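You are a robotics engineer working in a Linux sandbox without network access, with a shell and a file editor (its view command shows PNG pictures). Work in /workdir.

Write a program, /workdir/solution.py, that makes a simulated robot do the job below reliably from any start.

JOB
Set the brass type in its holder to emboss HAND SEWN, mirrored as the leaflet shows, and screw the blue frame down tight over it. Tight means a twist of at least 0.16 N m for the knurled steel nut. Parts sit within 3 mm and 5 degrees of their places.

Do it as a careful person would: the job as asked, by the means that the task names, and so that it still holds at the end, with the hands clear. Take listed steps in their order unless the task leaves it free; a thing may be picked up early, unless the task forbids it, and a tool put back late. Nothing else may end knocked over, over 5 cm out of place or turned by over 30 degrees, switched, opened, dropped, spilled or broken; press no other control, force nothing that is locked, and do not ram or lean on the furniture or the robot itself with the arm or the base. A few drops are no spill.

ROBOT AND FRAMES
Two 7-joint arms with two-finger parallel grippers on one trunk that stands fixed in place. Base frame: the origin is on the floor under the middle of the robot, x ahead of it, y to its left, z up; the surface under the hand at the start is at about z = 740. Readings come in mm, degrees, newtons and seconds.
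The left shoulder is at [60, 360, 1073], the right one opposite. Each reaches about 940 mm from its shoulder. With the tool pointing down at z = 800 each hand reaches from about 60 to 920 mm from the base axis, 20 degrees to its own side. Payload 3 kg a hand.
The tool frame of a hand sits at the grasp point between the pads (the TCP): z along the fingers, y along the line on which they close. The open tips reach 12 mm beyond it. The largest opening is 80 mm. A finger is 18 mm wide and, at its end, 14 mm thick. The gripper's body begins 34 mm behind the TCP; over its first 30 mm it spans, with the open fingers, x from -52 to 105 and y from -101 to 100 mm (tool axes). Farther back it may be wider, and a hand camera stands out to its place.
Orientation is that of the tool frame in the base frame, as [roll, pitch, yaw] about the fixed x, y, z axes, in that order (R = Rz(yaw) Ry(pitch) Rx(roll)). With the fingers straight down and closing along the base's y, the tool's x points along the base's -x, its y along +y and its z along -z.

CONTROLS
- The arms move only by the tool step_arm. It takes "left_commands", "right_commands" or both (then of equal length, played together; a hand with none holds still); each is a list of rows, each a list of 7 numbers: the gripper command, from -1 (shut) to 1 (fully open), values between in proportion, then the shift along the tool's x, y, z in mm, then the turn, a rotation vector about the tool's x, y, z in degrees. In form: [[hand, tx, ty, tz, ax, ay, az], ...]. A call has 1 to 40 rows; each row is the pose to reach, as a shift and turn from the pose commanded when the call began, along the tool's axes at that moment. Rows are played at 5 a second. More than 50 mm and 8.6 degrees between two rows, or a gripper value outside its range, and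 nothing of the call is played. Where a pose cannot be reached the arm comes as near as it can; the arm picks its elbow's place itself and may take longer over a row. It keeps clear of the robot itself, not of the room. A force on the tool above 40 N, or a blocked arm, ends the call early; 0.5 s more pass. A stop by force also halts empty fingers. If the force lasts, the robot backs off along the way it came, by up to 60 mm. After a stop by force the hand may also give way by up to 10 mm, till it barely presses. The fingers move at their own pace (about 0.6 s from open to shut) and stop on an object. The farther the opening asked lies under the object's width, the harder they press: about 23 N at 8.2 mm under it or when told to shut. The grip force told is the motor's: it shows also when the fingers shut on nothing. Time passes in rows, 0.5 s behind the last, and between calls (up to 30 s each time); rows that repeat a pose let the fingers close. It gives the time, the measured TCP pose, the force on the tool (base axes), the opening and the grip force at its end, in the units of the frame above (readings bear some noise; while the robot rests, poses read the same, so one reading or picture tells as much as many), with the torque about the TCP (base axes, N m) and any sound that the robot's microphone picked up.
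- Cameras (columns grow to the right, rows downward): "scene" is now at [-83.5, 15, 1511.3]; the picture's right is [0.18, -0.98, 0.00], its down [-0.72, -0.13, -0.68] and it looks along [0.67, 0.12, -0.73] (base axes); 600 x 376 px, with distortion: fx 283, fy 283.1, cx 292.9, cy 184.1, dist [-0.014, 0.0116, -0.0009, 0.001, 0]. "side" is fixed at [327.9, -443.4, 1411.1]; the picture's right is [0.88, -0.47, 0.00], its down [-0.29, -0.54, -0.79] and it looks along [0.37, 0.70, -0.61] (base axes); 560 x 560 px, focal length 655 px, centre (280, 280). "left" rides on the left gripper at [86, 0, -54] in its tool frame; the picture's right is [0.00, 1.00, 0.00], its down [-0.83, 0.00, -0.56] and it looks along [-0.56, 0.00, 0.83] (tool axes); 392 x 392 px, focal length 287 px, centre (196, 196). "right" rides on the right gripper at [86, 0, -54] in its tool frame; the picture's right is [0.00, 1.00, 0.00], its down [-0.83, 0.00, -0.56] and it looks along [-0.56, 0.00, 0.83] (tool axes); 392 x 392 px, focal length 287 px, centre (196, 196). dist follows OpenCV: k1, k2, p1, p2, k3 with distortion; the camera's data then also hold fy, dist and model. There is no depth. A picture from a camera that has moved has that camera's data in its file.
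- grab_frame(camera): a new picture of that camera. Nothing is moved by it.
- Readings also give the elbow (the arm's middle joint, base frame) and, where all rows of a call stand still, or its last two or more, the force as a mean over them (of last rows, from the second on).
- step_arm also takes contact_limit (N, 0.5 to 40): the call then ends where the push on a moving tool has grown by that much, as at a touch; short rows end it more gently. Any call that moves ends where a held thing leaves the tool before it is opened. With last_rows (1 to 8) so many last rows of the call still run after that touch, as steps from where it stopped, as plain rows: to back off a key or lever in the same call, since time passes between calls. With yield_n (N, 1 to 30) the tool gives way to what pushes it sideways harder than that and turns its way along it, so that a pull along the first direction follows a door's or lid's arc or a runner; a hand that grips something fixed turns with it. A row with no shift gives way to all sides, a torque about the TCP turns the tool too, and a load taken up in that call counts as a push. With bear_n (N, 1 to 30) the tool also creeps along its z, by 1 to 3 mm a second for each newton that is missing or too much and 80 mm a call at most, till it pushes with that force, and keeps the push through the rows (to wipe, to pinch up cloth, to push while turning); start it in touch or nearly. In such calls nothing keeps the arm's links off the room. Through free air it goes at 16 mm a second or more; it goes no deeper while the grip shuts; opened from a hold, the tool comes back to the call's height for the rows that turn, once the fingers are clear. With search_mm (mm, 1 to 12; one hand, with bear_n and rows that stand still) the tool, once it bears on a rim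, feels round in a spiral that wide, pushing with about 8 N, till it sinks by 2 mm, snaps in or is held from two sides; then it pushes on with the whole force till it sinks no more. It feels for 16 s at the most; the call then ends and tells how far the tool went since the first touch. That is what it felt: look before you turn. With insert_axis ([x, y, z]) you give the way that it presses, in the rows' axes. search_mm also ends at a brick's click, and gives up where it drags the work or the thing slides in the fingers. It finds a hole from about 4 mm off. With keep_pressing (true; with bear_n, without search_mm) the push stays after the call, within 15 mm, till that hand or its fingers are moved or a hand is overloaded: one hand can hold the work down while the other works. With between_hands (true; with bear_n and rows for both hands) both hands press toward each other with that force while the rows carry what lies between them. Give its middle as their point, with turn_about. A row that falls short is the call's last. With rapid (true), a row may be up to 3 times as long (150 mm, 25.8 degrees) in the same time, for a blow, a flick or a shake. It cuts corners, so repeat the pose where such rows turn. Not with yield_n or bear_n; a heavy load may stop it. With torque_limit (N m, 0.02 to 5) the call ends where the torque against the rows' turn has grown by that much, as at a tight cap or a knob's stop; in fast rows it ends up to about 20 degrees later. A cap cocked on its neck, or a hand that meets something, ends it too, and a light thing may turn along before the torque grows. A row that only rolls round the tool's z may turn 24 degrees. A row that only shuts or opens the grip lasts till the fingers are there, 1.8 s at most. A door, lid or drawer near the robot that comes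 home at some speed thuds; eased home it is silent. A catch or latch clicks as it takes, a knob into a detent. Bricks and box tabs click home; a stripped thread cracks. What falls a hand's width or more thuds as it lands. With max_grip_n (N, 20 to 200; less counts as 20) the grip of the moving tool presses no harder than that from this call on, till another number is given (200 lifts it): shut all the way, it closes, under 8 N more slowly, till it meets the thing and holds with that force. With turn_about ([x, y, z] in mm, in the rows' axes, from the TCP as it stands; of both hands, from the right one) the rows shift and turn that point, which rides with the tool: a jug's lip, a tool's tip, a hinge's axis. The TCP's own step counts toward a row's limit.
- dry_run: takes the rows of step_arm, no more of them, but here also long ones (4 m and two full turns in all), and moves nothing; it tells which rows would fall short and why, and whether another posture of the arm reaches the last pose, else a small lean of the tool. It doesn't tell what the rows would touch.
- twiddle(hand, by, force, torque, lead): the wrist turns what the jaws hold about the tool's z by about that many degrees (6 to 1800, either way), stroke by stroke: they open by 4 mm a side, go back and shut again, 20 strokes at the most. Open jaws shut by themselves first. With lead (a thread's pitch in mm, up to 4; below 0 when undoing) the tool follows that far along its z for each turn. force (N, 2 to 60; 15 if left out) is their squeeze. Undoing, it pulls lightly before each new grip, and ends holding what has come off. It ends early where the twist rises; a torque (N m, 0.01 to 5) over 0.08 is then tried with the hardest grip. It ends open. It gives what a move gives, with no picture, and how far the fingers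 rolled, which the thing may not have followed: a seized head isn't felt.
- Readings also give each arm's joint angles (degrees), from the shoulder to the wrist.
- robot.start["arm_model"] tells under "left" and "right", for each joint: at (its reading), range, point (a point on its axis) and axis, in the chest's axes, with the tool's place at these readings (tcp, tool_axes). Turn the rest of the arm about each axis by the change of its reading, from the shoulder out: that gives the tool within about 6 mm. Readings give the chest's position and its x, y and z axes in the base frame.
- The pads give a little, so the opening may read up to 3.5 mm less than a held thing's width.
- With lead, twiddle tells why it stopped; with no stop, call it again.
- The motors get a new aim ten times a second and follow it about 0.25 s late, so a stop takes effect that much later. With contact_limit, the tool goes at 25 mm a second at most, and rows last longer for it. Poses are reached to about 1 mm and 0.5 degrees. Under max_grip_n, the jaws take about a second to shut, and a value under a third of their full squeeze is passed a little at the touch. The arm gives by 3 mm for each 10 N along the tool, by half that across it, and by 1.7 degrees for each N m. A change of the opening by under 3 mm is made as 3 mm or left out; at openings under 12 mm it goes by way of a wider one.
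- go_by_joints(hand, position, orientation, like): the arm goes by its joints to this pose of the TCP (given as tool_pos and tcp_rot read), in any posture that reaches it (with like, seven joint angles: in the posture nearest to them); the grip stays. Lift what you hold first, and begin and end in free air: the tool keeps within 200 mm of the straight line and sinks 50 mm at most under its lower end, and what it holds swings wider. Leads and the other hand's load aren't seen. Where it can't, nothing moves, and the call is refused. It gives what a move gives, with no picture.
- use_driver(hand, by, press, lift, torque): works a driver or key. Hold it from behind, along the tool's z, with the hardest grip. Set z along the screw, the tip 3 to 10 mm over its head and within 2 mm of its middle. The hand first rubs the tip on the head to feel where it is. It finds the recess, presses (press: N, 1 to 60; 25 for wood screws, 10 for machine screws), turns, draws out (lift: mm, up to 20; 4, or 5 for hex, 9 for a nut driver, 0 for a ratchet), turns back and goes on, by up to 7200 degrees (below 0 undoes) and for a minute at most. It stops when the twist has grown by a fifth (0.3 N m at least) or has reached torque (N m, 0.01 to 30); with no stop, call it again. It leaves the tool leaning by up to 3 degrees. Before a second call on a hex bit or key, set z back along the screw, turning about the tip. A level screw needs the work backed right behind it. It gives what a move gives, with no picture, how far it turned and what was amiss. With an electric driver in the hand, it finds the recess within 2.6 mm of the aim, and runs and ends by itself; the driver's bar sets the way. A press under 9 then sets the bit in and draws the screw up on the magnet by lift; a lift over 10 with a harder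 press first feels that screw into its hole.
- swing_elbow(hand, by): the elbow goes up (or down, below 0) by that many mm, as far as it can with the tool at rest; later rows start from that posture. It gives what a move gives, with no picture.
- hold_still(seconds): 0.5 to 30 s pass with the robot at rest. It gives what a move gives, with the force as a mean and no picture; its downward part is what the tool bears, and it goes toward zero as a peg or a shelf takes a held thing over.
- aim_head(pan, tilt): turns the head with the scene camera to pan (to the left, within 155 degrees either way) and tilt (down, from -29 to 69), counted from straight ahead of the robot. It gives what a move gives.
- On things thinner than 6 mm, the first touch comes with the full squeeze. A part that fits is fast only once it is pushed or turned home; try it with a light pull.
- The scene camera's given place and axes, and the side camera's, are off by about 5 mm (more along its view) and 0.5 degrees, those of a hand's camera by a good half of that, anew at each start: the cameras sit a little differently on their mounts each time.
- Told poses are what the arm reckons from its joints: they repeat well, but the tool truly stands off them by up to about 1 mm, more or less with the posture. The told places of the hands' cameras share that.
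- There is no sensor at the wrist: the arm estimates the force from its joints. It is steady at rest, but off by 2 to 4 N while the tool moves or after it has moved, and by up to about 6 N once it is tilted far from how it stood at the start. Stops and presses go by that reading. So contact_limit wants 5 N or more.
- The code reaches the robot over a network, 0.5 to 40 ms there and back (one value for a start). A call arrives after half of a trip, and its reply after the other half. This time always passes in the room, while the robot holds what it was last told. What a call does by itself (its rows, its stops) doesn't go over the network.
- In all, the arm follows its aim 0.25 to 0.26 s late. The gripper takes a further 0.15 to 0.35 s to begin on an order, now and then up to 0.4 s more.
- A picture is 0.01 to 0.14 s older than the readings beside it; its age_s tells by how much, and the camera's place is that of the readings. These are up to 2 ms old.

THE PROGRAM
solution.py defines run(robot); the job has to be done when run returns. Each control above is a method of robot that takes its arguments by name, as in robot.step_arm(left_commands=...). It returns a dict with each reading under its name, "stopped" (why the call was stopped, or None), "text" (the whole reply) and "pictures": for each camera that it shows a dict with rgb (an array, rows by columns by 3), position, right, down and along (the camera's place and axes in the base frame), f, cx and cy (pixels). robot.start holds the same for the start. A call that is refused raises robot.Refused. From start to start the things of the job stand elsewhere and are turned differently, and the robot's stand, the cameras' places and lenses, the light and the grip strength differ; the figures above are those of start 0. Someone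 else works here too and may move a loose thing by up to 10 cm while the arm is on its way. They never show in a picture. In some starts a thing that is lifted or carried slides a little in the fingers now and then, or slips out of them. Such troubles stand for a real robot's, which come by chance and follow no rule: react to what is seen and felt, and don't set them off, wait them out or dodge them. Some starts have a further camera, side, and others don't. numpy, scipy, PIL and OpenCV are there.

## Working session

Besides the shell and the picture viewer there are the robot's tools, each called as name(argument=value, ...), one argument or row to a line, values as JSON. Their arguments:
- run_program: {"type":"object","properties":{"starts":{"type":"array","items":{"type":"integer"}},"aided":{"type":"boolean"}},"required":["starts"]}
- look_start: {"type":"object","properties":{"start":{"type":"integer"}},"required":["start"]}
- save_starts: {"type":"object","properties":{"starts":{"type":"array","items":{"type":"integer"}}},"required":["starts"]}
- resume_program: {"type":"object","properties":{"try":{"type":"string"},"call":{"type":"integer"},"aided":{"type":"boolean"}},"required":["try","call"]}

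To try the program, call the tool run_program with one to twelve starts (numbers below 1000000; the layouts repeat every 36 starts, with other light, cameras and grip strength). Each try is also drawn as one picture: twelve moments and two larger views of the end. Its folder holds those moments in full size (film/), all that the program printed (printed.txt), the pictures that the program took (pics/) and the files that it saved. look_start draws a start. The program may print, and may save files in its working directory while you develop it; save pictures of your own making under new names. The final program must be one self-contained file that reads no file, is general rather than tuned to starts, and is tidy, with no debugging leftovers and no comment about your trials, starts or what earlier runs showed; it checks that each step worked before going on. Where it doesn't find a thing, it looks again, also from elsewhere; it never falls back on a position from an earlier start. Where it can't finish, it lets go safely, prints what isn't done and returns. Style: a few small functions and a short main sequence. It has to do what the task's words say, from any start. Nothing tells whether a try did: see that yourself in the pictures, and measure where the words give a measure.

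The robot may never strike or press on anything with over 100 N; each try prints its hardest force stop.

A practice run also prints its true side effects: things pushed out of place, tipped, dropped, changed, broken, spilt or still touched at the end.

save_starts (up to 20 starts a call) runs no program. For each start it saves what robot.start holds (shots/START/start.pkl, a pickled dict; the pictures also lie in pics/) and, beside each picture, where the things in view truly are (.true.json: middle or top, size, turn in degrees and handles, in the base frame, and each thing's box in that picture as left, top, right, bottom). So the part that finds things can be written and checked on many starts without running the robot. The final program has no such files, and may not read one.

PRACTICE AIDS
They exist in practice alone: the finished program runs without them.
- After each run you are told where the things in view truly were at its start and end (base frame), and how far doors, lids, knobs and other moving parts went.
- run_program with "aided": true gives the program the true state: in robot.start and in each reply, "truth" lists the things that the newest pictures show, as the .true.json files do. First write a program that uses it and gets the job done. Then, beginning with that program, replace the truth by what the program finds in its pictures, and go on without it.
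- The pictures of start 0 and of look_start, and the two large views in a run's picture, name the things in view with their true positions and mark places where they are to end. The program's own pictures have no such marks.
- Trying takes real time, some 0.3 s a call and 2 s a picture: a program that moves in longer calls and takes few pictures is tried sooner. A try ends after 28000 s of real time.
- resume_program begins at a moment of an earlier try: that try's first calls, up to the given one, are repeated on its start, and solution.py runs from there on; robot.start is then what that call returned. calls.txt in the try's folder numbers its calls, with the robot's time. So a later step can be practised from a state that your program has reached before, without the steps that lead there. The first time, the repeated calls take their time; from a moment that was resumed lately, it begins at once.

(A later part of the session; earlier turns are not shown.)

run_program(
  starts=[37],
  aided=true,
)

```text
start 37: the program ran to its end; ended at 525 s after 369 calls; force stops 1, the hardest at 40 N; side effects: none; picture: runs/013_start37/film.png
truly, at the start (base frame, mm): type holder middle [703.0, 200.0, 758.0], turned -90.0 degrees; diamond type block middle [450.0, 182.0, 756.0], turned 54.0 degrees; letter n type block middle [810.0, 305.0, 756.0], turned 49.0 degrees; letter w type block middle [710.0, 402.0, 764.0], turned -13.0 degrees; letter e type block middle [822.0, 191.0, 756.0], turned 57.0 degrees; letter s type block middle [439.0, 311.0, 756.0], turned -31.0 degrees; blank space block middle [678.0, 524.0, 761.0], turned 164.0 degrees; letter d type block middle [571.0, -94.0, 756.0], turned 94.0 degrees; letter n type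 block middle [578.0, 409.0, 764.0], turned 63.0 degrees; letter a type block middle [755.0, -77.0, 764.0], turned 163.0 degrees; letter h type block middle [488.0, 112.0, 756.0], turned -161.0 degrees; diamond type block middle [393.0, 34.0, 756.0], turned 53.0 degrees; blue clamp frame middle [585.0, 219.0, 756.0], turned -90.0 degrees; knurled steel nut middle [627.0, -151.0, 753.0], turned 74.0 degrees; knurled steel nut middle [479.0, 52.0, 745.0], turned 57.0 degrees; letter b type block middle [595.0, 455.0, 764.0], turned -90.0 degrees
truly, at the end (base frame, mm): type holder middle [703.0, 200.0, 758.0], turned -90.0 degrees; diamond type block middle [655.0, 285.0, 768.0], turned -90.0 degrees; letter n type block middle [447.0, -82.0, 756.0], turned 120.0 degrees; letter w type block middle [655.0, 249.0, 768.0], turned -90.0 degrees; letter e type block middle [655.0, 229.0, 768.0], turned -90.0 degrees; letter s type block middle [655.0, 213.0, 768.0], turned -90.0 degrees; blank space block middle [655.0, 199.0, 765.0], turned 90.0 degrees; letter d type block middle [655.0, 184.0, 768.0], turned -90.0 degrees; letter n type block middle [655.0, 270.0, 768.0], turned -90.0 degrees; letter a type block middle [755.0, -77.0, 764.0], turned 163.0 degrees; letter h type block middle [488.0, 112.0, 756.0], turned -161.0 degrees; diamond type block middle [393.0, 34.0, 756.0], turned 53.0 degrees; blue clamp frame middle [585.0, 219.0, 756.0], turned -90.0 degrees; knurled steel nut middle [627.0, -151.0, 753.0], turned 74.0 degrees; knurled steel nut middle [479.0, 52.0, 745.0], turned 57.0 degrees; letter m type block middle [644.0, -88.0, 764.0], turned -88.0 degrees
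Trying again: the N did not come to hand
Stopped, as 1.2000000000000002 is not a number from -1 to 1. Not done: block 8 (N), block 9 (A), block 10 (H), block 11 (diamond), the frame, the first nut, the second nut
    ~~~~^^^^^^^^^^^^^^^
  File "solution.py", line 1165, in run
    bench.travel(arm, arm.rest)
    ~~~~~~~~~~~~^^^^^^^^^^^^^^^
  File "solution.py", line 705, in travel
    stopped = arm.play(self.route(arm, arm.aim, goal) + [goal] * 2)
  File "solution.py", line 394, in play
    reply = self.robot.step_arm(**self.rows(part), **options)
  File "solution.py", line 1187, in f
    try: r = getattr(s._r, k)(**kw)
             ~~~~~~~~~~~~~~~~^^^^^^
    return self._answer()
           ~~~~~~~~~~~~^^
Refused: 1.2000000000000002 is not a number from -1 to 1

t 525.0 calls 369 pics 88 cpu 47
```

```bash
cd /workdir && cat build.sh && wc -l src/*.py hooks.py && cat src/a_base.py src/b_view.py src/c_shapes.py
```

```text
cd /workdir; cat src/a_base.py src/b_view.py src/c_shapes.py src/d_arm.py src/e_find.py src/f_parts.py src/g_bench.py src/h_handle.py src/i_job.py | sed 's/^# -------/\n&/' | cat -s > /dev/null
python3 - "$@" <<'P'
import sys,glob,re
s='\n'.join(open(f).read() for f in sorted(glob.glob('src/*.py')))
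s=re.sub(r'\n{4,}','\n\n\n',s)
for f in sys.argv[1:]: s+=open(f).read()
open('solution.py','w').write(s); compile(s,'solution.py','exec')
P
  111 src/a_base.py
   68 src/b_view.py
  146 src/c_shapes.py
   86 src/d_arm.py
   53 src/e_find.py
  150 src/f_parts.py
  184 src/g_bench.py
  150 src/h_handle.py
  210 src/i_job.py
   62 hooks.py
 1220 total
"""Sets brass type to emboss HAND SEWN and screws the blue frame down over it.

Lengths are in mm, angles in degrees, and poses are 4 x 4 matrices in the robot's base frame.
The left hand assembles; the right hand fetches what the left one cannot reach.
"""
from collections import Counter
from dataclasses import dataclass
from itertools import islice, product

import cv2
import numpy as np
from scipy.spatial import ConvexHull
from scipy.spatial.transform import Rotation

# The blocks from left to right, with the holder's handle pointing away: the text mirrored, between two diamonds.
ROW = ("diamond", "N", "W", "E", "S", "blank", "D", "N", "A", "H", "diamond")
SYMMETRIC = ("diamond", "blank", "H", "N")
PITCH = 0.9                             # of the studs' thread
STROKE = 170.0                          # by which the wrist turns a nut at a time
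TABLE = 740.0
TRAY = 8.0                              # height of the trays over the table
TRAVEL = TABLE + 96                     # height of the TCP at which a load clears everything on the table


class Trouble(Exception):
    """A step did not work, and may be tried again."""


class Lost(Trouble):
    """A thing is not where it should be."""

    def __init__(self, thing, message):
        super().__init__(message)
        self.thing = thing


class Missing(Exception):
    """The job cannot go on."""


# ---------------------------------------------------------------- poses

def shift(x=0.0, y=0.0, z=0.0):
    pose = np.eye(4)
    pose[:3, 3] = x, y, z
    return pose


def turn(x=0.0, y=0.0, z=0.0):
    """The rotation by the rotation vector (x, y, z)."""
    pose = np.eye(4)
    pose[:3, :3] = cv2.Rodrigues(np.radians([x, y, z], dtype=float))[0]
    return pose


def at(position, pose):
    """The orientation of pose, at another position."""
    pose = pose.copy()
    pose[:3, 3] = position
    return pose


def inv(pose):
    return np.linalg.inv(pose)


def apply(pose, points):
    return np.asarray(points, float) @ pose[:3, :3].T + pose[:3, 3]


def rotvec(pose):
    return Rotation.from_matrix(pose[:3, :3]).as_rotvec(degrees=True)


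def unit(vectors):
    return vectors / (np.linalg.norm(vectors, axis=-1, keepdims=True) + 1e-12)


def gap(a, b):
    """The distance between the positions of two poses."""
    return np.linalg.norm(a[:3, 3] - b[:3, 3])


def heading(vector):
    return np.degrees(np.arctan2(vector[1], vector[0]))


def wrap(angle):
    return (angle + 180) % 360 - 180


def tilt(pose):
    """The angle between the z axis of a pose and straight up."""
    return np.degrees(np.arccos(np.clip(pose[2, 2], -1, 1)))


def grid(*axes):
    return np.stack(np.meshgrid(*axes, indexing="ij"), -1).reshape(-1, len(axes)).astype(float)


def ranked(scored):
    """Tuples that begin with a score, the highest first."""
    return sorted(scored, key=lambda item: -item[0])


def best_of(scored):
    return ranked(scored)[0]


DOWN = turn(y=180)                      # fingers down, camera toward the robot


# ---------------------------------------------------------------- pictures

CELL = 2.5                              # the maps of the table top
MAP_X, MAP_Y = np.arange(150, 1250, CELL), np.arange(-600, 1000, CELL)
MAP = grid(MAP_X, MAP_Y, [TABLE]).reshape(len(MAP_X), len(MAP_Y), 3)
FINGER = [grid([-10, 10], [0, 16], [-9, 12]), np.r_[grid([-11, 11], [6, 20], [-8]), grid([-12, 12], [8, 32], [-22, -40])]]


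def paint(picture, pixels, value):
    """Fills the convex outline of some pixels."""
    cv2.fillConvexPoly(picture, cv2.convexHull(np.int32(np.clip(pixels, -2000, 2000) * 8)), value, shift=3)


class View:
    """A picture of a hand camera, with its pixels sorted by colour."""

    def __init__(self, picture, arm):
        self.arm, self.tool = arm, arm.pose
        self.told = shift(*picture["position"])
        self.told[:3, :3] = np.transpose([picture[axis] for axis in ("right", "down", "along")])
        self.focus, self.middle = picture["f"], np.array([picture["cx"], picture["cy"]]) - 0.5
        rgb = cv2.GaussianBlur(np.float32(picture["rgb"]), (0, 0), 0.6) + 3
        self.tone = np.sqrt(rgb)
        self.free = np.ones(rgb.shape[:2], np.float32)
        for part, side in product(FINGER, (-1, 1)):
            paint(self.free, self.project(apply(self.tool, (part + [0, arm.width / 2, 0]) * [1, side, 1])), 0)
        if arm.balance is None:
            green = rgb[rgb.argmax(2) == 1]
            arm.balance = np.float32([0.77, 1, 0.9] / np.median(green / green[:, 1:2], 0))
        red, green, blue = np.log(rgb * arm.balance).transpose(2, 0, 1)
        self.light = red
        red, blue = red - green, blue - green
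        self.brass = (blue < -0.25) & (red + blue < -0.17) & ((red > -0.15) | (blue < -0.4))
        self.table = (red < -0.15) & (blue < -0.03) & ~self.brass
        self.blue = (blue > 0.2) & (red < -0.08)
        self.grey = (abs(red + 0.03) < 0.13) & (abs(blue - 0.06) < 0.13)
        self.wood = (red > 0.1) & ~self.brass
        self.dark = (green < np.log(85)) & ~self.brass & ~self.table

    @property
    def camera(self):
        return self.told @ self.arm.lens

    def project(self, points):
        local = apply(inv(self.camera), points)
        return local[..., :2] / np.maximum(local[..., 2:], 1) * self.focus + self.middle

    def sample(self, layer, points):
        """The values of a layer of the picture at a table of points."""
        return cv2.remap(np.float32(layer), np.float32(self.project(points)), None, cv2.INTER_LINEAR)


def chart(views, layer, height):
    """A map of the share of the views that show a colour at this height over the table; NaN where none sees it."""
    points = MAP + [0, 0, height]
    shown, seen = np.moveaxis(sum(v.sample(np.dstack([getattr(v, layer) * v.free, v.free]), points) for v in views), 2, 0)
    return shown / np.where(seen > 0.5, seen, np.nan)


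def peaks(values, least, apart):
    """The places on a map where it has its summits, the highest first."""
    summits = (values > least) & (values >= cv2.dilate(values, np.ones((5, 5))))
    found = []
    for place in MAP[summits][np.argsort(-values[summits])]:
        if all(np.linalg.norm(place - other) > apart for other in found):
            found.append(place)
    return found

# ---------------------------------------------------------------- shapes, and fitting them to pictures

def box(length, depth, bottom, top, x=0.0, y=0.0):
    return grid([x - length / 2, x + length / 2], [y - depth / 2, y + depth / 2], [bottom, top])


def rectangle(length, depth, z):
    return [(sx * length / 2, sy * depth / 2, z) for sx, sy in ((1, 1), (-1, 1), (-1, -1), (1, -1), (1, 1))]


def circle(radius, z, x=0.0, count=16):
    angles = np.linspace(0, 2 * np.pi, count + 1)
    radius /= np.cos(np.pi / count) ** 0.67
    return np.c_[x + radius * np.cos(angles), radius * np.sin(angles), np.full(count + 1, z)]


class Shape:
    """Convex bodies that hide what is behind them, and points along the edges that pictures show."""

    def __init__(self, bodies, lines, spacing=2.0):
        self.bodies, self.corners = bodies, np.concatenate(bodies)
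        self.middle = (self.corners.min(0) + self.corners.max(0)) / 2
        self.faces = [np.unique(ConvexHull(body).equations.round(6), axis=0) for body in bodies]
        points, ways = [], []
        for a, b in [pair for line in lines for pair in zip(np.array(line), np.array(line)[1:])]:
            count = max(1, round(np.linalg.norm(b - a) / spacing))
            points += [a + (b - a) * (k + 0.5) / count for k in range(count)]
            ways += [unit(b - a)] * count
        self.points, self.ways = np.array(points), np.array(ways)

    def hides(self, points, eye):
        """Which of the points cannot be seen from the eye."""
        hidden = np.zeros(len(points), bool)
        for faces in self.faces:
            outside, rate = points @ faces[:, :3].T + faces[:, 3] + 0.25, (eye - points) @ faces[:, :3].T + 1e-9
            enter = np.where(rate < 0, -outside / rate, 0).max(1)
            hidden |= np.maximum(enter, 0) < np.where(rate > 0, -outside / rate, 1).min(1)
        return hidden


def block_shape(width, height):
    """A type block. Its origin lies in its sole, x runs along the row and y toward the top of its letter."""
    lines = [rectangle(width - 0.6, 26.4, 0.7), rectangle(width - 1.4, 19.6, height + 0.2)]
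    for sx, sy in product((-0.5, 0.5), repeat=2):
        lines += [[(sx * width, sy * depth, z) for depth, z in ((27, 1.5), (27, 10.2), (21, 10.2), (21, height - 1))]]
        lines += [[(sx * width, sy * depth, 10.2), (0, sy * depth, 10.2)] for depth in (21, 27)]
    return Shape([box(width - 0.4, 26.6, 0.5, 10.2), box(width - 0.4, 20.6, 10.2, height - 0.3)], lines)


STUD, FLOOR, DECK, STUD_TOP = 128.5, 12.0, 23.0, 37.0        # the holder: x of the studs, and heights
CHANNEL = 184.5
HOLDER = Shape([box(287, 50, 0, FLOOR), box(12, 40, 0, 19, y=45), box(24, 60, 0, 25, y=93)]
               + [box(287, 10, 0, DECK, y=y) for y in (-20, 20)] + [box(50, 50, 0, DECK, x=x) for x in (-118.5, 118.5)]
               + [box(4, 4, 0, STUD_TOP, x=x) for x in (-STUD, STUD)],
               [rectangle(287, 50, DECK), rectangle(186.6, 29.6, DECK)], 4)
FRAME_REST = [box(225, 44, -14, 0)] + [box(30, 62, -14, 10, x=x) for x in (-103, 103)]
FRAME = Shape([box(285, 10, 0, 5, y=y) for y in (-17, 17)] + [box(49, 44, 0, 5, x=x) for x in (-118, 118)],
              [rectangle(285, 44, 5), rectangle(187, 23, 5), circle(3.5, 5, STUD, 8), circle(3.5, 5, -STUD, 8)], 4)
NUT = Shape([np.r_[circle(10.6, 0), circle(10.6, 11)]], [circle(10.9, 11, count=24), circle(3.2, 11, count=10)])
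LEAFLET = Shape([np.r_[box(420, 193, -1, 0, y=96.5), box(420, 1, 264, 265, y=96.5)]],
                [[(-210, 40, 110), (-210, 0, 0), (210, 0, 0), (210, 40, 110)]], 8)


def find_edges(shape, pose, view, reach, blocked=()):
    """Looks across the visible edges of a shape, up to reach pixels, for those in the picture.

    Returns points on the edges, the pixels that each moves across its edge for a mm along x, y and z,
    how many pixels off the edge of the picture lies, and how strong that is.
    """
    eye, points = view.camera[:3, 3], apply(pose, shape.points)
    pixels = view.project(points)
    shown = (pixels > 4).all(1) & (pixels < np.array(view.free.shape[::-1]) - 5).all(1)
    shown[shown] = view.free[tuple(np.int32(pixels[shown].round()).T[::-1])] > 0
    for other, place in [(shape, pose), *blocked]:
        shown &= ~other.hides(apply(inv(place), points), apply(inv(place), eye))
    if not shown.any():
        return np.zeros((0, 3)), np.zeros((0, 3)), np.zeros(0), np.zeros(0)
    points, pixels, ways = points[shown], pixels[shown], shape.ways[shown] @ pose[:3, :3].T
    slopes = (view.project(points[:, None] + 0.01 * np.eye(3)) - pixels[:, None]) / 0.01
    along = unit(np.einsum("nij,ni->nj", slopes, ways))
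    across = along[:, ::-1] * [1, -1]
    steps = np.arange(-reach - 1, reach + 1.1, 0.25)
    lines = pixels[:, None] + steps[:, None] * across[:, None]
    tones = sum(cv2.remap(view.tone, np.float32(lines + k * along[:, None]), None, cv2.INTER_CUBIC) for k in (-1, 0, 1)) / 3
    change = np.linalg.norm(tones[:, 6:] - tones[:, :-6], axis=2)
    before, here, after, steps = change[:, :-2], change[:, 1:-1], change[:, 2:], steps[4:-4]
    summits = here * (here > before) * (here >= after)
    best = np.arange(len(points)), (summits * np.exp(-(steps / reach) ** 2)).argmax(1)
    offsets = steps[best[1]] + np.clip((before - after)[best] / ((before + after - 2 * here)[best] - 1e-9), -1, 1) / 8
    return points, np.einsum("nij,nj->ni", slopes, across), offsets, np.clip((summits[best] - 0.15) / 0.7, 0, 1)


def levers(points, slopes, frame):
    """How the edges move in the picture for a shift (mm) and a turn (degrees) in a frame."""
    slopes = slopes @ frame[:3, :3]
    return np.c_[slopes, np.radians(np.cross(apply(inv(frame), points), slopes))]


def solve(rows, offsets, strengths, spread, so_far, scale):
    """The step that explains the offsets best, with outliers set aside and the whole way kept within its spread."""
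    step, stiffness = np.zeros(len(spread)), 2 / np.square(spread)
    for width in (3 * scale, 2 * scale, scale, scale):
        weighed = rows.T * strengths / (1 + ((offsets - rows @ step) / width) ** 2)
        step = np.linalg.solve(weighed @ rows + np.diag(stiffness), weighed @ offsets - stiffness * so_far)
    return step


def fit(shape, pose, views, spread, frame=None, reaches=(5, 4, 3, 2, 2), blocked=()):
    """Moves a shape onto the edges in the views. Returns its pose and the share of its edges that are met.

    spread tells how far it is likely to be off along and about the axes of frame (the base's, if left out).
    """
    frame = shift(*pose[:3, 3]) if frame is None else frame
    so_far = np.zeros(6)
    for reach in reaches:
        found = [find_edges(shape, pose, view, reach, blocked) for view in views]
        points, slopes, offsets, strengths = map(np.concatenate, zip(*found))
        rows = levers(points, slopes, frame)
        step = solve(rows, offsets, strengths, spread, so_far, reach / 4)
        pose, so_far = frame @ shift(*step[:3]) @ turn(*step[3:]) @ inv(frame) @ pose, so_far + step
    return pose, np.sum(strengths * np.exp(-(offsets - rows @ step) ** 2)) / (len(offsets) + 5)


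FLAT = (20, 20, 0.01, 0.01, 0.01, 10)   # the spread of a thing that stands at a known height


def calibrate(arms, things, views):
    """Finds how the cameras truly sit on the hands, from flat things seen from several sides."""
    spread = np.r_[np.tile([4, 4, 4, 0.4, 0.4, 0.4], len(arms)), np.tile(FLAT, len(things))]
    so_far = np.zeros(len(spread))
    for reach in (7, 6, 5, 4, 3, 2, 2, 2):
        found = []
        for (k, thing), view in product(enumerate(things), views):
            points, slopes, offsets, strengths = find_edges(thing.shape, thing.pose, view, reach)
            rows = np.zeros((len(points), len(arms) + len(things), 6))
            rows[:, arms.index(view.arm)] = -levers(points, slopes, view.camera)
            rows[:, len(arms) + k] = levers(points, slopes, thing.pose)
            found.append((rows.reshape(len(points), len(spread)), offsets, strengths))
        step = solve(*map(np.concatenate, zip(*found)), spread, so_far, reach / 4)
        so_far += step
        moves = [shift(*part[:3]) @ turn(*part[3:]) for part in step.reshape(-1, 6)]
        for arm, move in zip(arms, moves):
            arm.lens = arm.lens @ move
        for thing, move in zip(things, moves[len(arms):]):
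            thing.pose = thing.pose @ move
```

```bash
cd /workdir && cat src/d_arm.py src/e_find.py src/f_parts.py
```

```text
# ---------------------------------------------------------------- arms

SHUT = 0.0


class Arm:
    """One arm with its gripper and its camera."""

    def __init__(self, robot, name):
        self.robot, self.name = robot, name
        self.side = 1 if name == "left" else -1
        self.shoulder = np.add(robot.start["chest position"], robot.start["arm_model"][name]["point"][0])
        self.rest = shift(400, self.side * 540, TABLE + 300) @ DOWN
        self.lens = np.eye(4)           # from the camera's told place to its true one
        self.balance = None             # undoes the camera's colour cast
        self.load = None                # the thing in the fingers
        self.grip = None                # the pose of the tool in that thing's frame
        self.read(robot.start)
        self.aim, self.opening = self.pose, 80.0

    def read(self, reply):
        self.pose = shift(*reply[self.name + "_tool_pos"])
        self.pose[:3, :3] = Rotation.from_euler("xyz", reply[self.name + "_tcp_rot"], degrees=True).as_matrix()
        self.width = reply[self.name + "_gripper_width"]
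        self.torque = np.array(reply[self.name + "_torque"])

    def easy_yaw(self, point):
        """The tool's heading in the middle of the wrist's range."""
        return heading(point - self.shoulder) - self.side * 45

    def yaw(self, pose):
        """The tool's heading, counted so that it runs through the wrist's range without a jump."""
        easy, level = self.easy_yaw(pose[:3, 3]), pose @ DOWN
        return easy + wrap(heading([level[0, 0] + level[1, 1], level[1, 0] - level[0, 1]]) - easy)

    def reaches(self, pose):
        """A quick guess whether the arm can take a pose."""
        flange = apply(pose, [0, 0, -207]) - self.shoulder
        wrist = flange - 88 * unit(flange - pose[:3, 2] * (flange @ pose[:3, 2]))
        return 205 < np.linalg.norm(wrist) < 705 and abs(self.yaw(pose) - self.easy_yaw(pose[:3, 3])) < 152

    def path(self, start, goal, step=45.0):
        """Poses from start to goal, one for each row."""
        yaws = np.array([self.yaw(start), self.yaw(goal)])
        leans = np.array([rotvec(turn(z=-yaw) @ pose @ DOWN) for yaw, pose in zip(yaws, (start, goal))])
        angle = abs(yaws[1] - yaws[0]) + np.linalg.norm(leans[1] - leans[0])
        count = int(max(gap(start, goal) / step, angle / 8)) + 1
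        mixes = [np.array([1 - k / count, k / count]) for k in range(1, count + 1)]
        return [at(mix @ [start[:3, 3], goal[:3, 3]], turn(z=mix @ yaws) @ turn(*mix @ leans) @ DOWN) for mix in mixes]

    def rows(self, poses):
        moves = [inv(self.aim) @ pose for pose in poses]
        rows = [[self.opening / 40 - 1, *move[:3, 3], *rotvec(move)] for move in moves]
        return {self.name + "_commands": np.array(rows).tolist()}

    def can_follow(self, poses):
        try:
            return "fall short" not in self.robot.dry_run(**self.rows(poses[::-(2 + len(poses) // 40)][::-1]))["text"]
        except self.robot.Refused:
            return False

    def play(self, poses, **options):
        """Follows the poses. Returns why the arm stopped, if it did."""
        for first in range(0, len(poses), 21):
            part = poses[first:first + 21]
            reply = self.robot.step_arm(**self.rows(part), **options)
            self.read(reply)
            self.aim = part[-1]
            if reply["stopped"] or "bear_n" in options or gap(self.pose, self.aim) > 12:
                self.aim = self.pose
            if self.load and self.width < 6:
                raise Trouble(f"the {self.load.name} slipped out of the fingers")
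            if reply["stopped"]:
                return reply["stopped"]
        return None

    def move(self, goal, step=45.0, **options):
        return self.play(self.path(self.aim, goal, step) + [goal] * 2, **options)

    def set_fingers(self, opening):
        self.opening = opening
        self.play([self.aim] * 2)

    def look(self):
        return View(self.robot.grab_frame(camera=self.name)["pictures"][self.name], self)

# ---------------------------------------------------------------- finding things

@dataclass(eq=False)
class Thing:
    name: str                           # a sign, UNREAD, "nut", "frame", "holder" or "leaflet"
    shape: Shape
    pose: np.ndarray

    @property
    def middle(self):
        return apply(self.pose, self.shape.middle)


def find_patch(colour, inner, outer, height):
    """The pose at which a map is best filled within the box inner, and best left free from there out to outer."""
    colour = np.float32(np.nan_to_num(colour, nan=0.3))[::2, ::2]
    half = int(outer[:, 0].max() / CELL / 2) + 4
    cells = grid(*[np.arange(-half, half + 1) * CELL * 2] * 2, [0])
    colour, best = cv2.copyMakeBorder(colour, *[half] * 4, cv2.BORDER_CONSTANT), (-1, None)
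    for yaw in range(-180, 0, 2):
        local = apply(turn(z=-yaw), cells)
        inside, around = [((local >= part.min(0)) & (local <= part.max(0))).all(1) for part in (inner, outer)]
        around &= ~inside
        pattern = np.float32(inside / inside.sum() - around / around.sum()).reshape(2 * half + 1, -1)
        _, score, _, (column, row) = cv2.minMaxLoc(cv2.filter2D(colour, -1, pattern)[half:-half, half:-half])
        if score > best[0]:
            best = score, shift(*MAP[2 * row, 2 * column] + [0, 0, height]) @ turn(z=yaw)
    return best[1]


def settle(name, shape, pose, views, spread=FLAT):
    pose, met = fit(shape, pose, views, spread, reaches=(8, 7, 5, 4, 3))
    if met < 0.12:
        raise Trouble(f"the {name} is not to be seen")
    return Thing(name, shape, pose)


def find_holder(views):
    pose = find_patch(chart(views, "grey", DECK), box(287, 50, -1, 1), box(315, 100, -1, 1), 0)
    handle = [sum(v.sample(v.wood, apply(pose, grid([-4, 0, 4], side * np.arange(70, 115, 3), [18]))[None]).sum()
                  for v in views) for side in (1, -1)]
    return settle("holder", HOLDER, pose @ turn(z=180 * np.argmax(handle)), views)


def find_frame(views):
    pose = find_patch(chart(views, "blue", 19), box(285, 44, -1, 1), box(315, 80, -1, 1), 14)
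    return settle("frame", FRAME, pose, views)


def find_leaflet(views):
    pose = find_patch(chart(views, "grey", 0), box(420, 30, -1, 1, y=15), box(460, 60, -1, 1), 0)
    return settle("leaflet", LEAFLET, pose, views)

# The width of each sign's block, and its outlines as it prints, in tenths of a mm.
SIGNS = {
    "diamond": (14.0, "0,66 48,0 0,-66 -48,0"),
    "blank": (12.0, ""),
    "A": (19.1, "19,78 75,-78 42,-78 28,-39 -28,-39 -42,-78 -75,-78 -19,78; 0,46 -18,-12 18,-12"),
    "B": (18.0, "-69,78 20,78 56,60 60,28 42,4 64,-14 70,-40 54,-68 24,-78 -69,-78; "
                "34,-22 16,-10 -34,-10 -34,-51 22,-51 34,-40; 26,42 12,52 -34,52 -34,16 12,16 25,25"),
    "D": (17.7, "-69,78 5,78 47,60 69,15 67,-26 52,-55 16,-78 -69,-78; -35,50 7,50 33,25 33,-22 7,-51 -35,-51"),
    "E": (15.6, "-63,78 57,78 57,51 -28,51 -28,15 51,15 51,-12 -28,-12 -28,-50 63,-50 63,-78 -63,-78"),
    "H": (17.2, "-66,78 -33,78 -33,16 33,16 33,78 66,78 66,-78 33,-78 33,-13 -33,-13 -33,-78 -66,-78"),
    "M": (20.0, "-79,78 -32,78 0,-30 32,78 79,78 79,-78 48,-78 48,30 12,-78 -12,-78 -48,30 -48,-78 -79,-78"),
    "N": (16.4, "66,78 66,-78 26,-78 -35,35 -35,-78 -66,-78 -66,78 -26,78 35,-35 35,78"),
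    "S": (16.0, "34,74 52,61 60,47 59,39 32,34 18,50 -4,54 -20,50 -28,36 -25,28 -14,20 40,7 55,-3 66,-27 61,-54 46,-69 "
                "19,-78 -25,-77 -44,-70 -61,-55 -66,-35 -36,-31 -17,-51 10,-53 30,-43 32,-30 17,-17 -32,-5 -51,7 -61,28 "
                "-56,55 -43,69 -22,77 3,79"),
    "T": (15.2, "-67,78 67,78 67,50 17,50 17,-78 -17,-78 -17,50 -67,50"),
    "W": (25.0, "105,78 66,-78 26,-78 0,35 -26,-78 -66,-78 -105,78 -72,78 -46,-36 -18,78 18,78 46,-36 72,78"),
}
UNREAD = "unread"
BLOCKS = {sign: block_shape(width, 26 if sign == "blank" else 29) for sign, (width, _) in SIGNS.items()}
FACE = grid(np.arange(-14, 14.1, 0.25), np.arange(-11, 11.1, 0.25), [32]).reshape(113, 89, 3)


def draw_sign(width, outlines):
    """The mirrored sign as FACE samples it."""
    half = int(width * 2 - 3)
    picture = np.zeros(((2 * half + 1) * 5, 75 * 5), np.uint8)
    corners = [np.int32([corner.split(",") for corner in outline.split()]) for outline in outlines.split(";")]
    cv2.fillPoly(picture, [np.int32(c[:, ::-1] * [2, -2] + [187, half * 5 + 2]) for c in corners], 255)
    return cv2.GaussianBlur(np.float32(cv2.resize(picture, None, fx=0.2, fy=0.2, interpolation=cv2.INTER_AREA)), (0, 0), 1.2)


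GLYPHS = {sign: draw_sign(*data) for sign, data in SIGNS.items() if sign != "blank"}


def read_sign(pose, views):
    """How well the best sign matches the block's face, that sign, and the pose turned to suit it."""
    facing = np.array([unit(v.camera[:3, 3] - apply(pose, [0, 0, 30])) @ pose[:3, 2] for v in views])
    weights = np.clip(facing - 0.35, 0, 1) ** 2
    readings = [(0.0, UNREAD, pose)]
    for turned in (pose, pose @ turn(z=180)) if weights.any() else ():
        faces = [v.sample(v.tone[..., 0], apply(turned, FACE)) for v in views]
        for sign, glyph in GLYPHS.items():
            edge = (len(FACE) - len(glyph)) // 2 - 7
            matches = [cv2.matchTemplate(face[edge:len(FACE) - edge], glyph, cv2.TM_CCOEFF_NORMED).max() for face in faces]
            readings.append((np.average(matches, weights=weights), sign, turned))
    return best_of(readings)


def meet(views, points):
    """Where the lines from the cameras through a point each come closest."""
    rays = [unit(point - view.camera[:3, 3]) for view, point in zip(views, points)]
    across = [1.001 * np.eye(3) - np.outer(ray, ray) for ray in rays]
    return np.linalg.solve(sum(across), sum(a @ point for a, point in zip(across, points)))


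def cover_best(shape, pose, views, scores):
    """Shifts a shape to where its outline covers the most of a score in each view. Returns that sum and the pose."""
    middle, total, places = apply(pose, shape.middle), 0, []
    for view, score in zip(views, scores):
        scale = view.focus / apply(inv(view.camera), middle)[2]
        half, play, pixel = int(28 * scale), int(8 * scale), view.project(middle)
        outline = np.zeros((2 * half + 1, 2 * half + 1), np.float32)
        for body in shape.bodies:
            paint(outline, view.project(apply(pose, body)) - pixel + half, 1)
        window = cv2.getRectSubPix(score, (2 * (half + play) + 1,) * 2, tuple(pixel))
        _, best, _, offset = cv2.minMaxLoc(cv2.matchTemplate(window, outline, cv2.TM_CCORR))
        places.append(middle + view.camera[:3, :2] @ np.subtract(offset, play) / scale)
        total += best / scale ** 2
    return total, shift(*meet(views, places) - middle) @ pose


RESTS = np.array([(0, 0, 1), (0, 0, -1), (1, 0, 0), (-1, 0, 0), (0, 0.985, -0.174), (0, -0.985, -0.174)])


def lay_down(shape, pose):
    """The pose in which a part comes to rest on its nearest side, on the table or on a tray."""
    up = pose[:3, :3] @ RESTS[np.argmax(RESTS @ pose[2, :3])]
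    middle = shift(*apply(pose, shape.middle))
    pose = middle @ turn(*unit(np.cross(up, [0, 0, 1])) * np.degrees(np.arccos(min(up[2], 1)))) @ inv(middle) @ pose
    lowest = apply(pose, shape.corners)[:, 2].min() - TABLE - 0.3
    return shift(z=(TRAY if lowest > TRAY / 2 else 0) - lowest) @ pose


def fit_part(name, pose, views):
    """Fits a block or nut, flat on its support unless leaning suits clearly better. Returns its match, name and pose."""
    shape = NUT if name == "nut" else BLOCKS[name]
    pose, met = fit(shape, pose, views, (5, 5, 5, 6, 6, 10), shift(*apply(pose, shape.middle)), (6, 5, 4, 3, 2, 2))
    flat, met_flat = fit(shape, lay_down(shape, pose), views, (5, 5, 0.15, 0.01, 0.01, 10), reaches=(4, 3, 2, 2))
    return best_of([(met, name, pose), (met_flat + 0.06, name, flat)])


def brass_middle(spot, views):
    """The middle of the brass that all views show near a spot."""
    points = grid(*[np.arange(-24, 25, 3)] * 2, np.arange(2, 46, 3))
    for _ in range(3):
        near = points + [*spot[:2], TABLE]
        brass = np.prod([v.sample(v.brass, near[None])[0] for v in views], 0) * (np.hypot(*points[:, :2].T) < 24)
        if brass.sum() < 60:
            return None
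        spot = brass @ near / brass.sum()
    return spot


def find_block(spot, views):
    """The type block near a spot, standing, leaning or lying; None if there is none."""
    middle = brass_middle(spot, views)
    if middle is None:
        return None
    scores = [np.float32(2.0 * v.brass + v.dark - 1) * v.free for v in views]
    attitudes = [(turn(x=0), 180), (turn(x=180), 180)] + [(t, 360) for t in (turn(y=90), turn(x=100), turn(x=25), turn(y=25))]
    poses = [shift(*middle) @ turn(z=yaw) @ attitude @ shift(z=-14) for attitude, span in attitudes for yaw in range(0, span, 18)]
    guesses = [best_of((*cover_best(BLOCKS[s], pose, views, scores), s) for s in ("blank", "E", "A", "W")) for pose in poses]
    fits = [fit_part(sign, pose, views) for _, pose, sign in ranked(guesses)[:14]]
    fits = [best_of(fit_part(s, pose, views) for s in ("blank", "diamond", "S", "D", "M", "W")) for *_, pose in ranked(fits)[:3]]
    fits += [(met + 0.15, sign, pose) for match, sign, turned in (read_sign(pose, views) for *_, pose in fits)
             if match > 0.7 and tilt(turned) < 50 for met, _, pose in [fit_part(sign, turned, views)]]
    met, sign, pose = best_of(fits)
    match, read, turned = read_sign(pose, views)
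    if met < 0.5:
        return None
    if match > 0.7 and tilt(pose) < 50:
        return Thing(read, BLOCKS[read], turned)
    return Thing("blank" if sign == "blank" and tilt(pose) < 50 else UNREAD, BLOCKS[sign], pose)


def nut_marks(view, points):
    """How much darker each point is than a ring of steel round it."""
    steel = np.where(cv2.dilate(np.uint8(view.grey), np.ones((3, 3))) * view.free > 0, view.light, 0)
    ring = np.min([view.sample(steel, points + offset) for offset in circle(6, 0, count=8)[1:]], 0)
    return (ring - view.sample(np.where(view.free > 0, view.light, 9), points)) * (ring > np.log(75))


def find_nut(spot, views):
    """The nut near a spot, flat or leaning; None if there is none."""
    points = grid(*[np.arange(-22, 22.1, 0.5)] * 2, [15]).reshape(89, 89, 3) + [*spot[:2], TABLE]
    marks = [cv2.GaussianBlur(np.maximum(nut_marks(v, points), 0), (0, 0), 2) for v in views]
    holes = [points[np.unravel_index(mark.argmax(), mark.shape)] for mark in marks]
    hole = meet(views, holes)
    attitudes = [turn()] + [turn(z=yaw) @ turn(x=35) for yaw in range(0, 360, 30)]
    met, _, pose = best_of(fit_part("nut", shift(*hole) @ attitude @ shift(z=-11), views) for attitude in attitudes)
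    return Thing("nut", NUT, pose) if met > 0.5 else None


def find_spots(views):
    """Places at which the views show brass, and places at which they show something like a nut."""
    brass = cv2.GaussianBlur(np.nan_to_num(chart(views, "brass", 16)), (0, 0), 7 / CELL)
    steel = np.max([nut_marks(view, MAP + [0, 0, 13]) for view in views], 0)
    return [("block", spot) for spot in peaks(brass, 0.3, 28)] + [("nut", spot) for spot in peaks(steel, 0.25, 20)]
```

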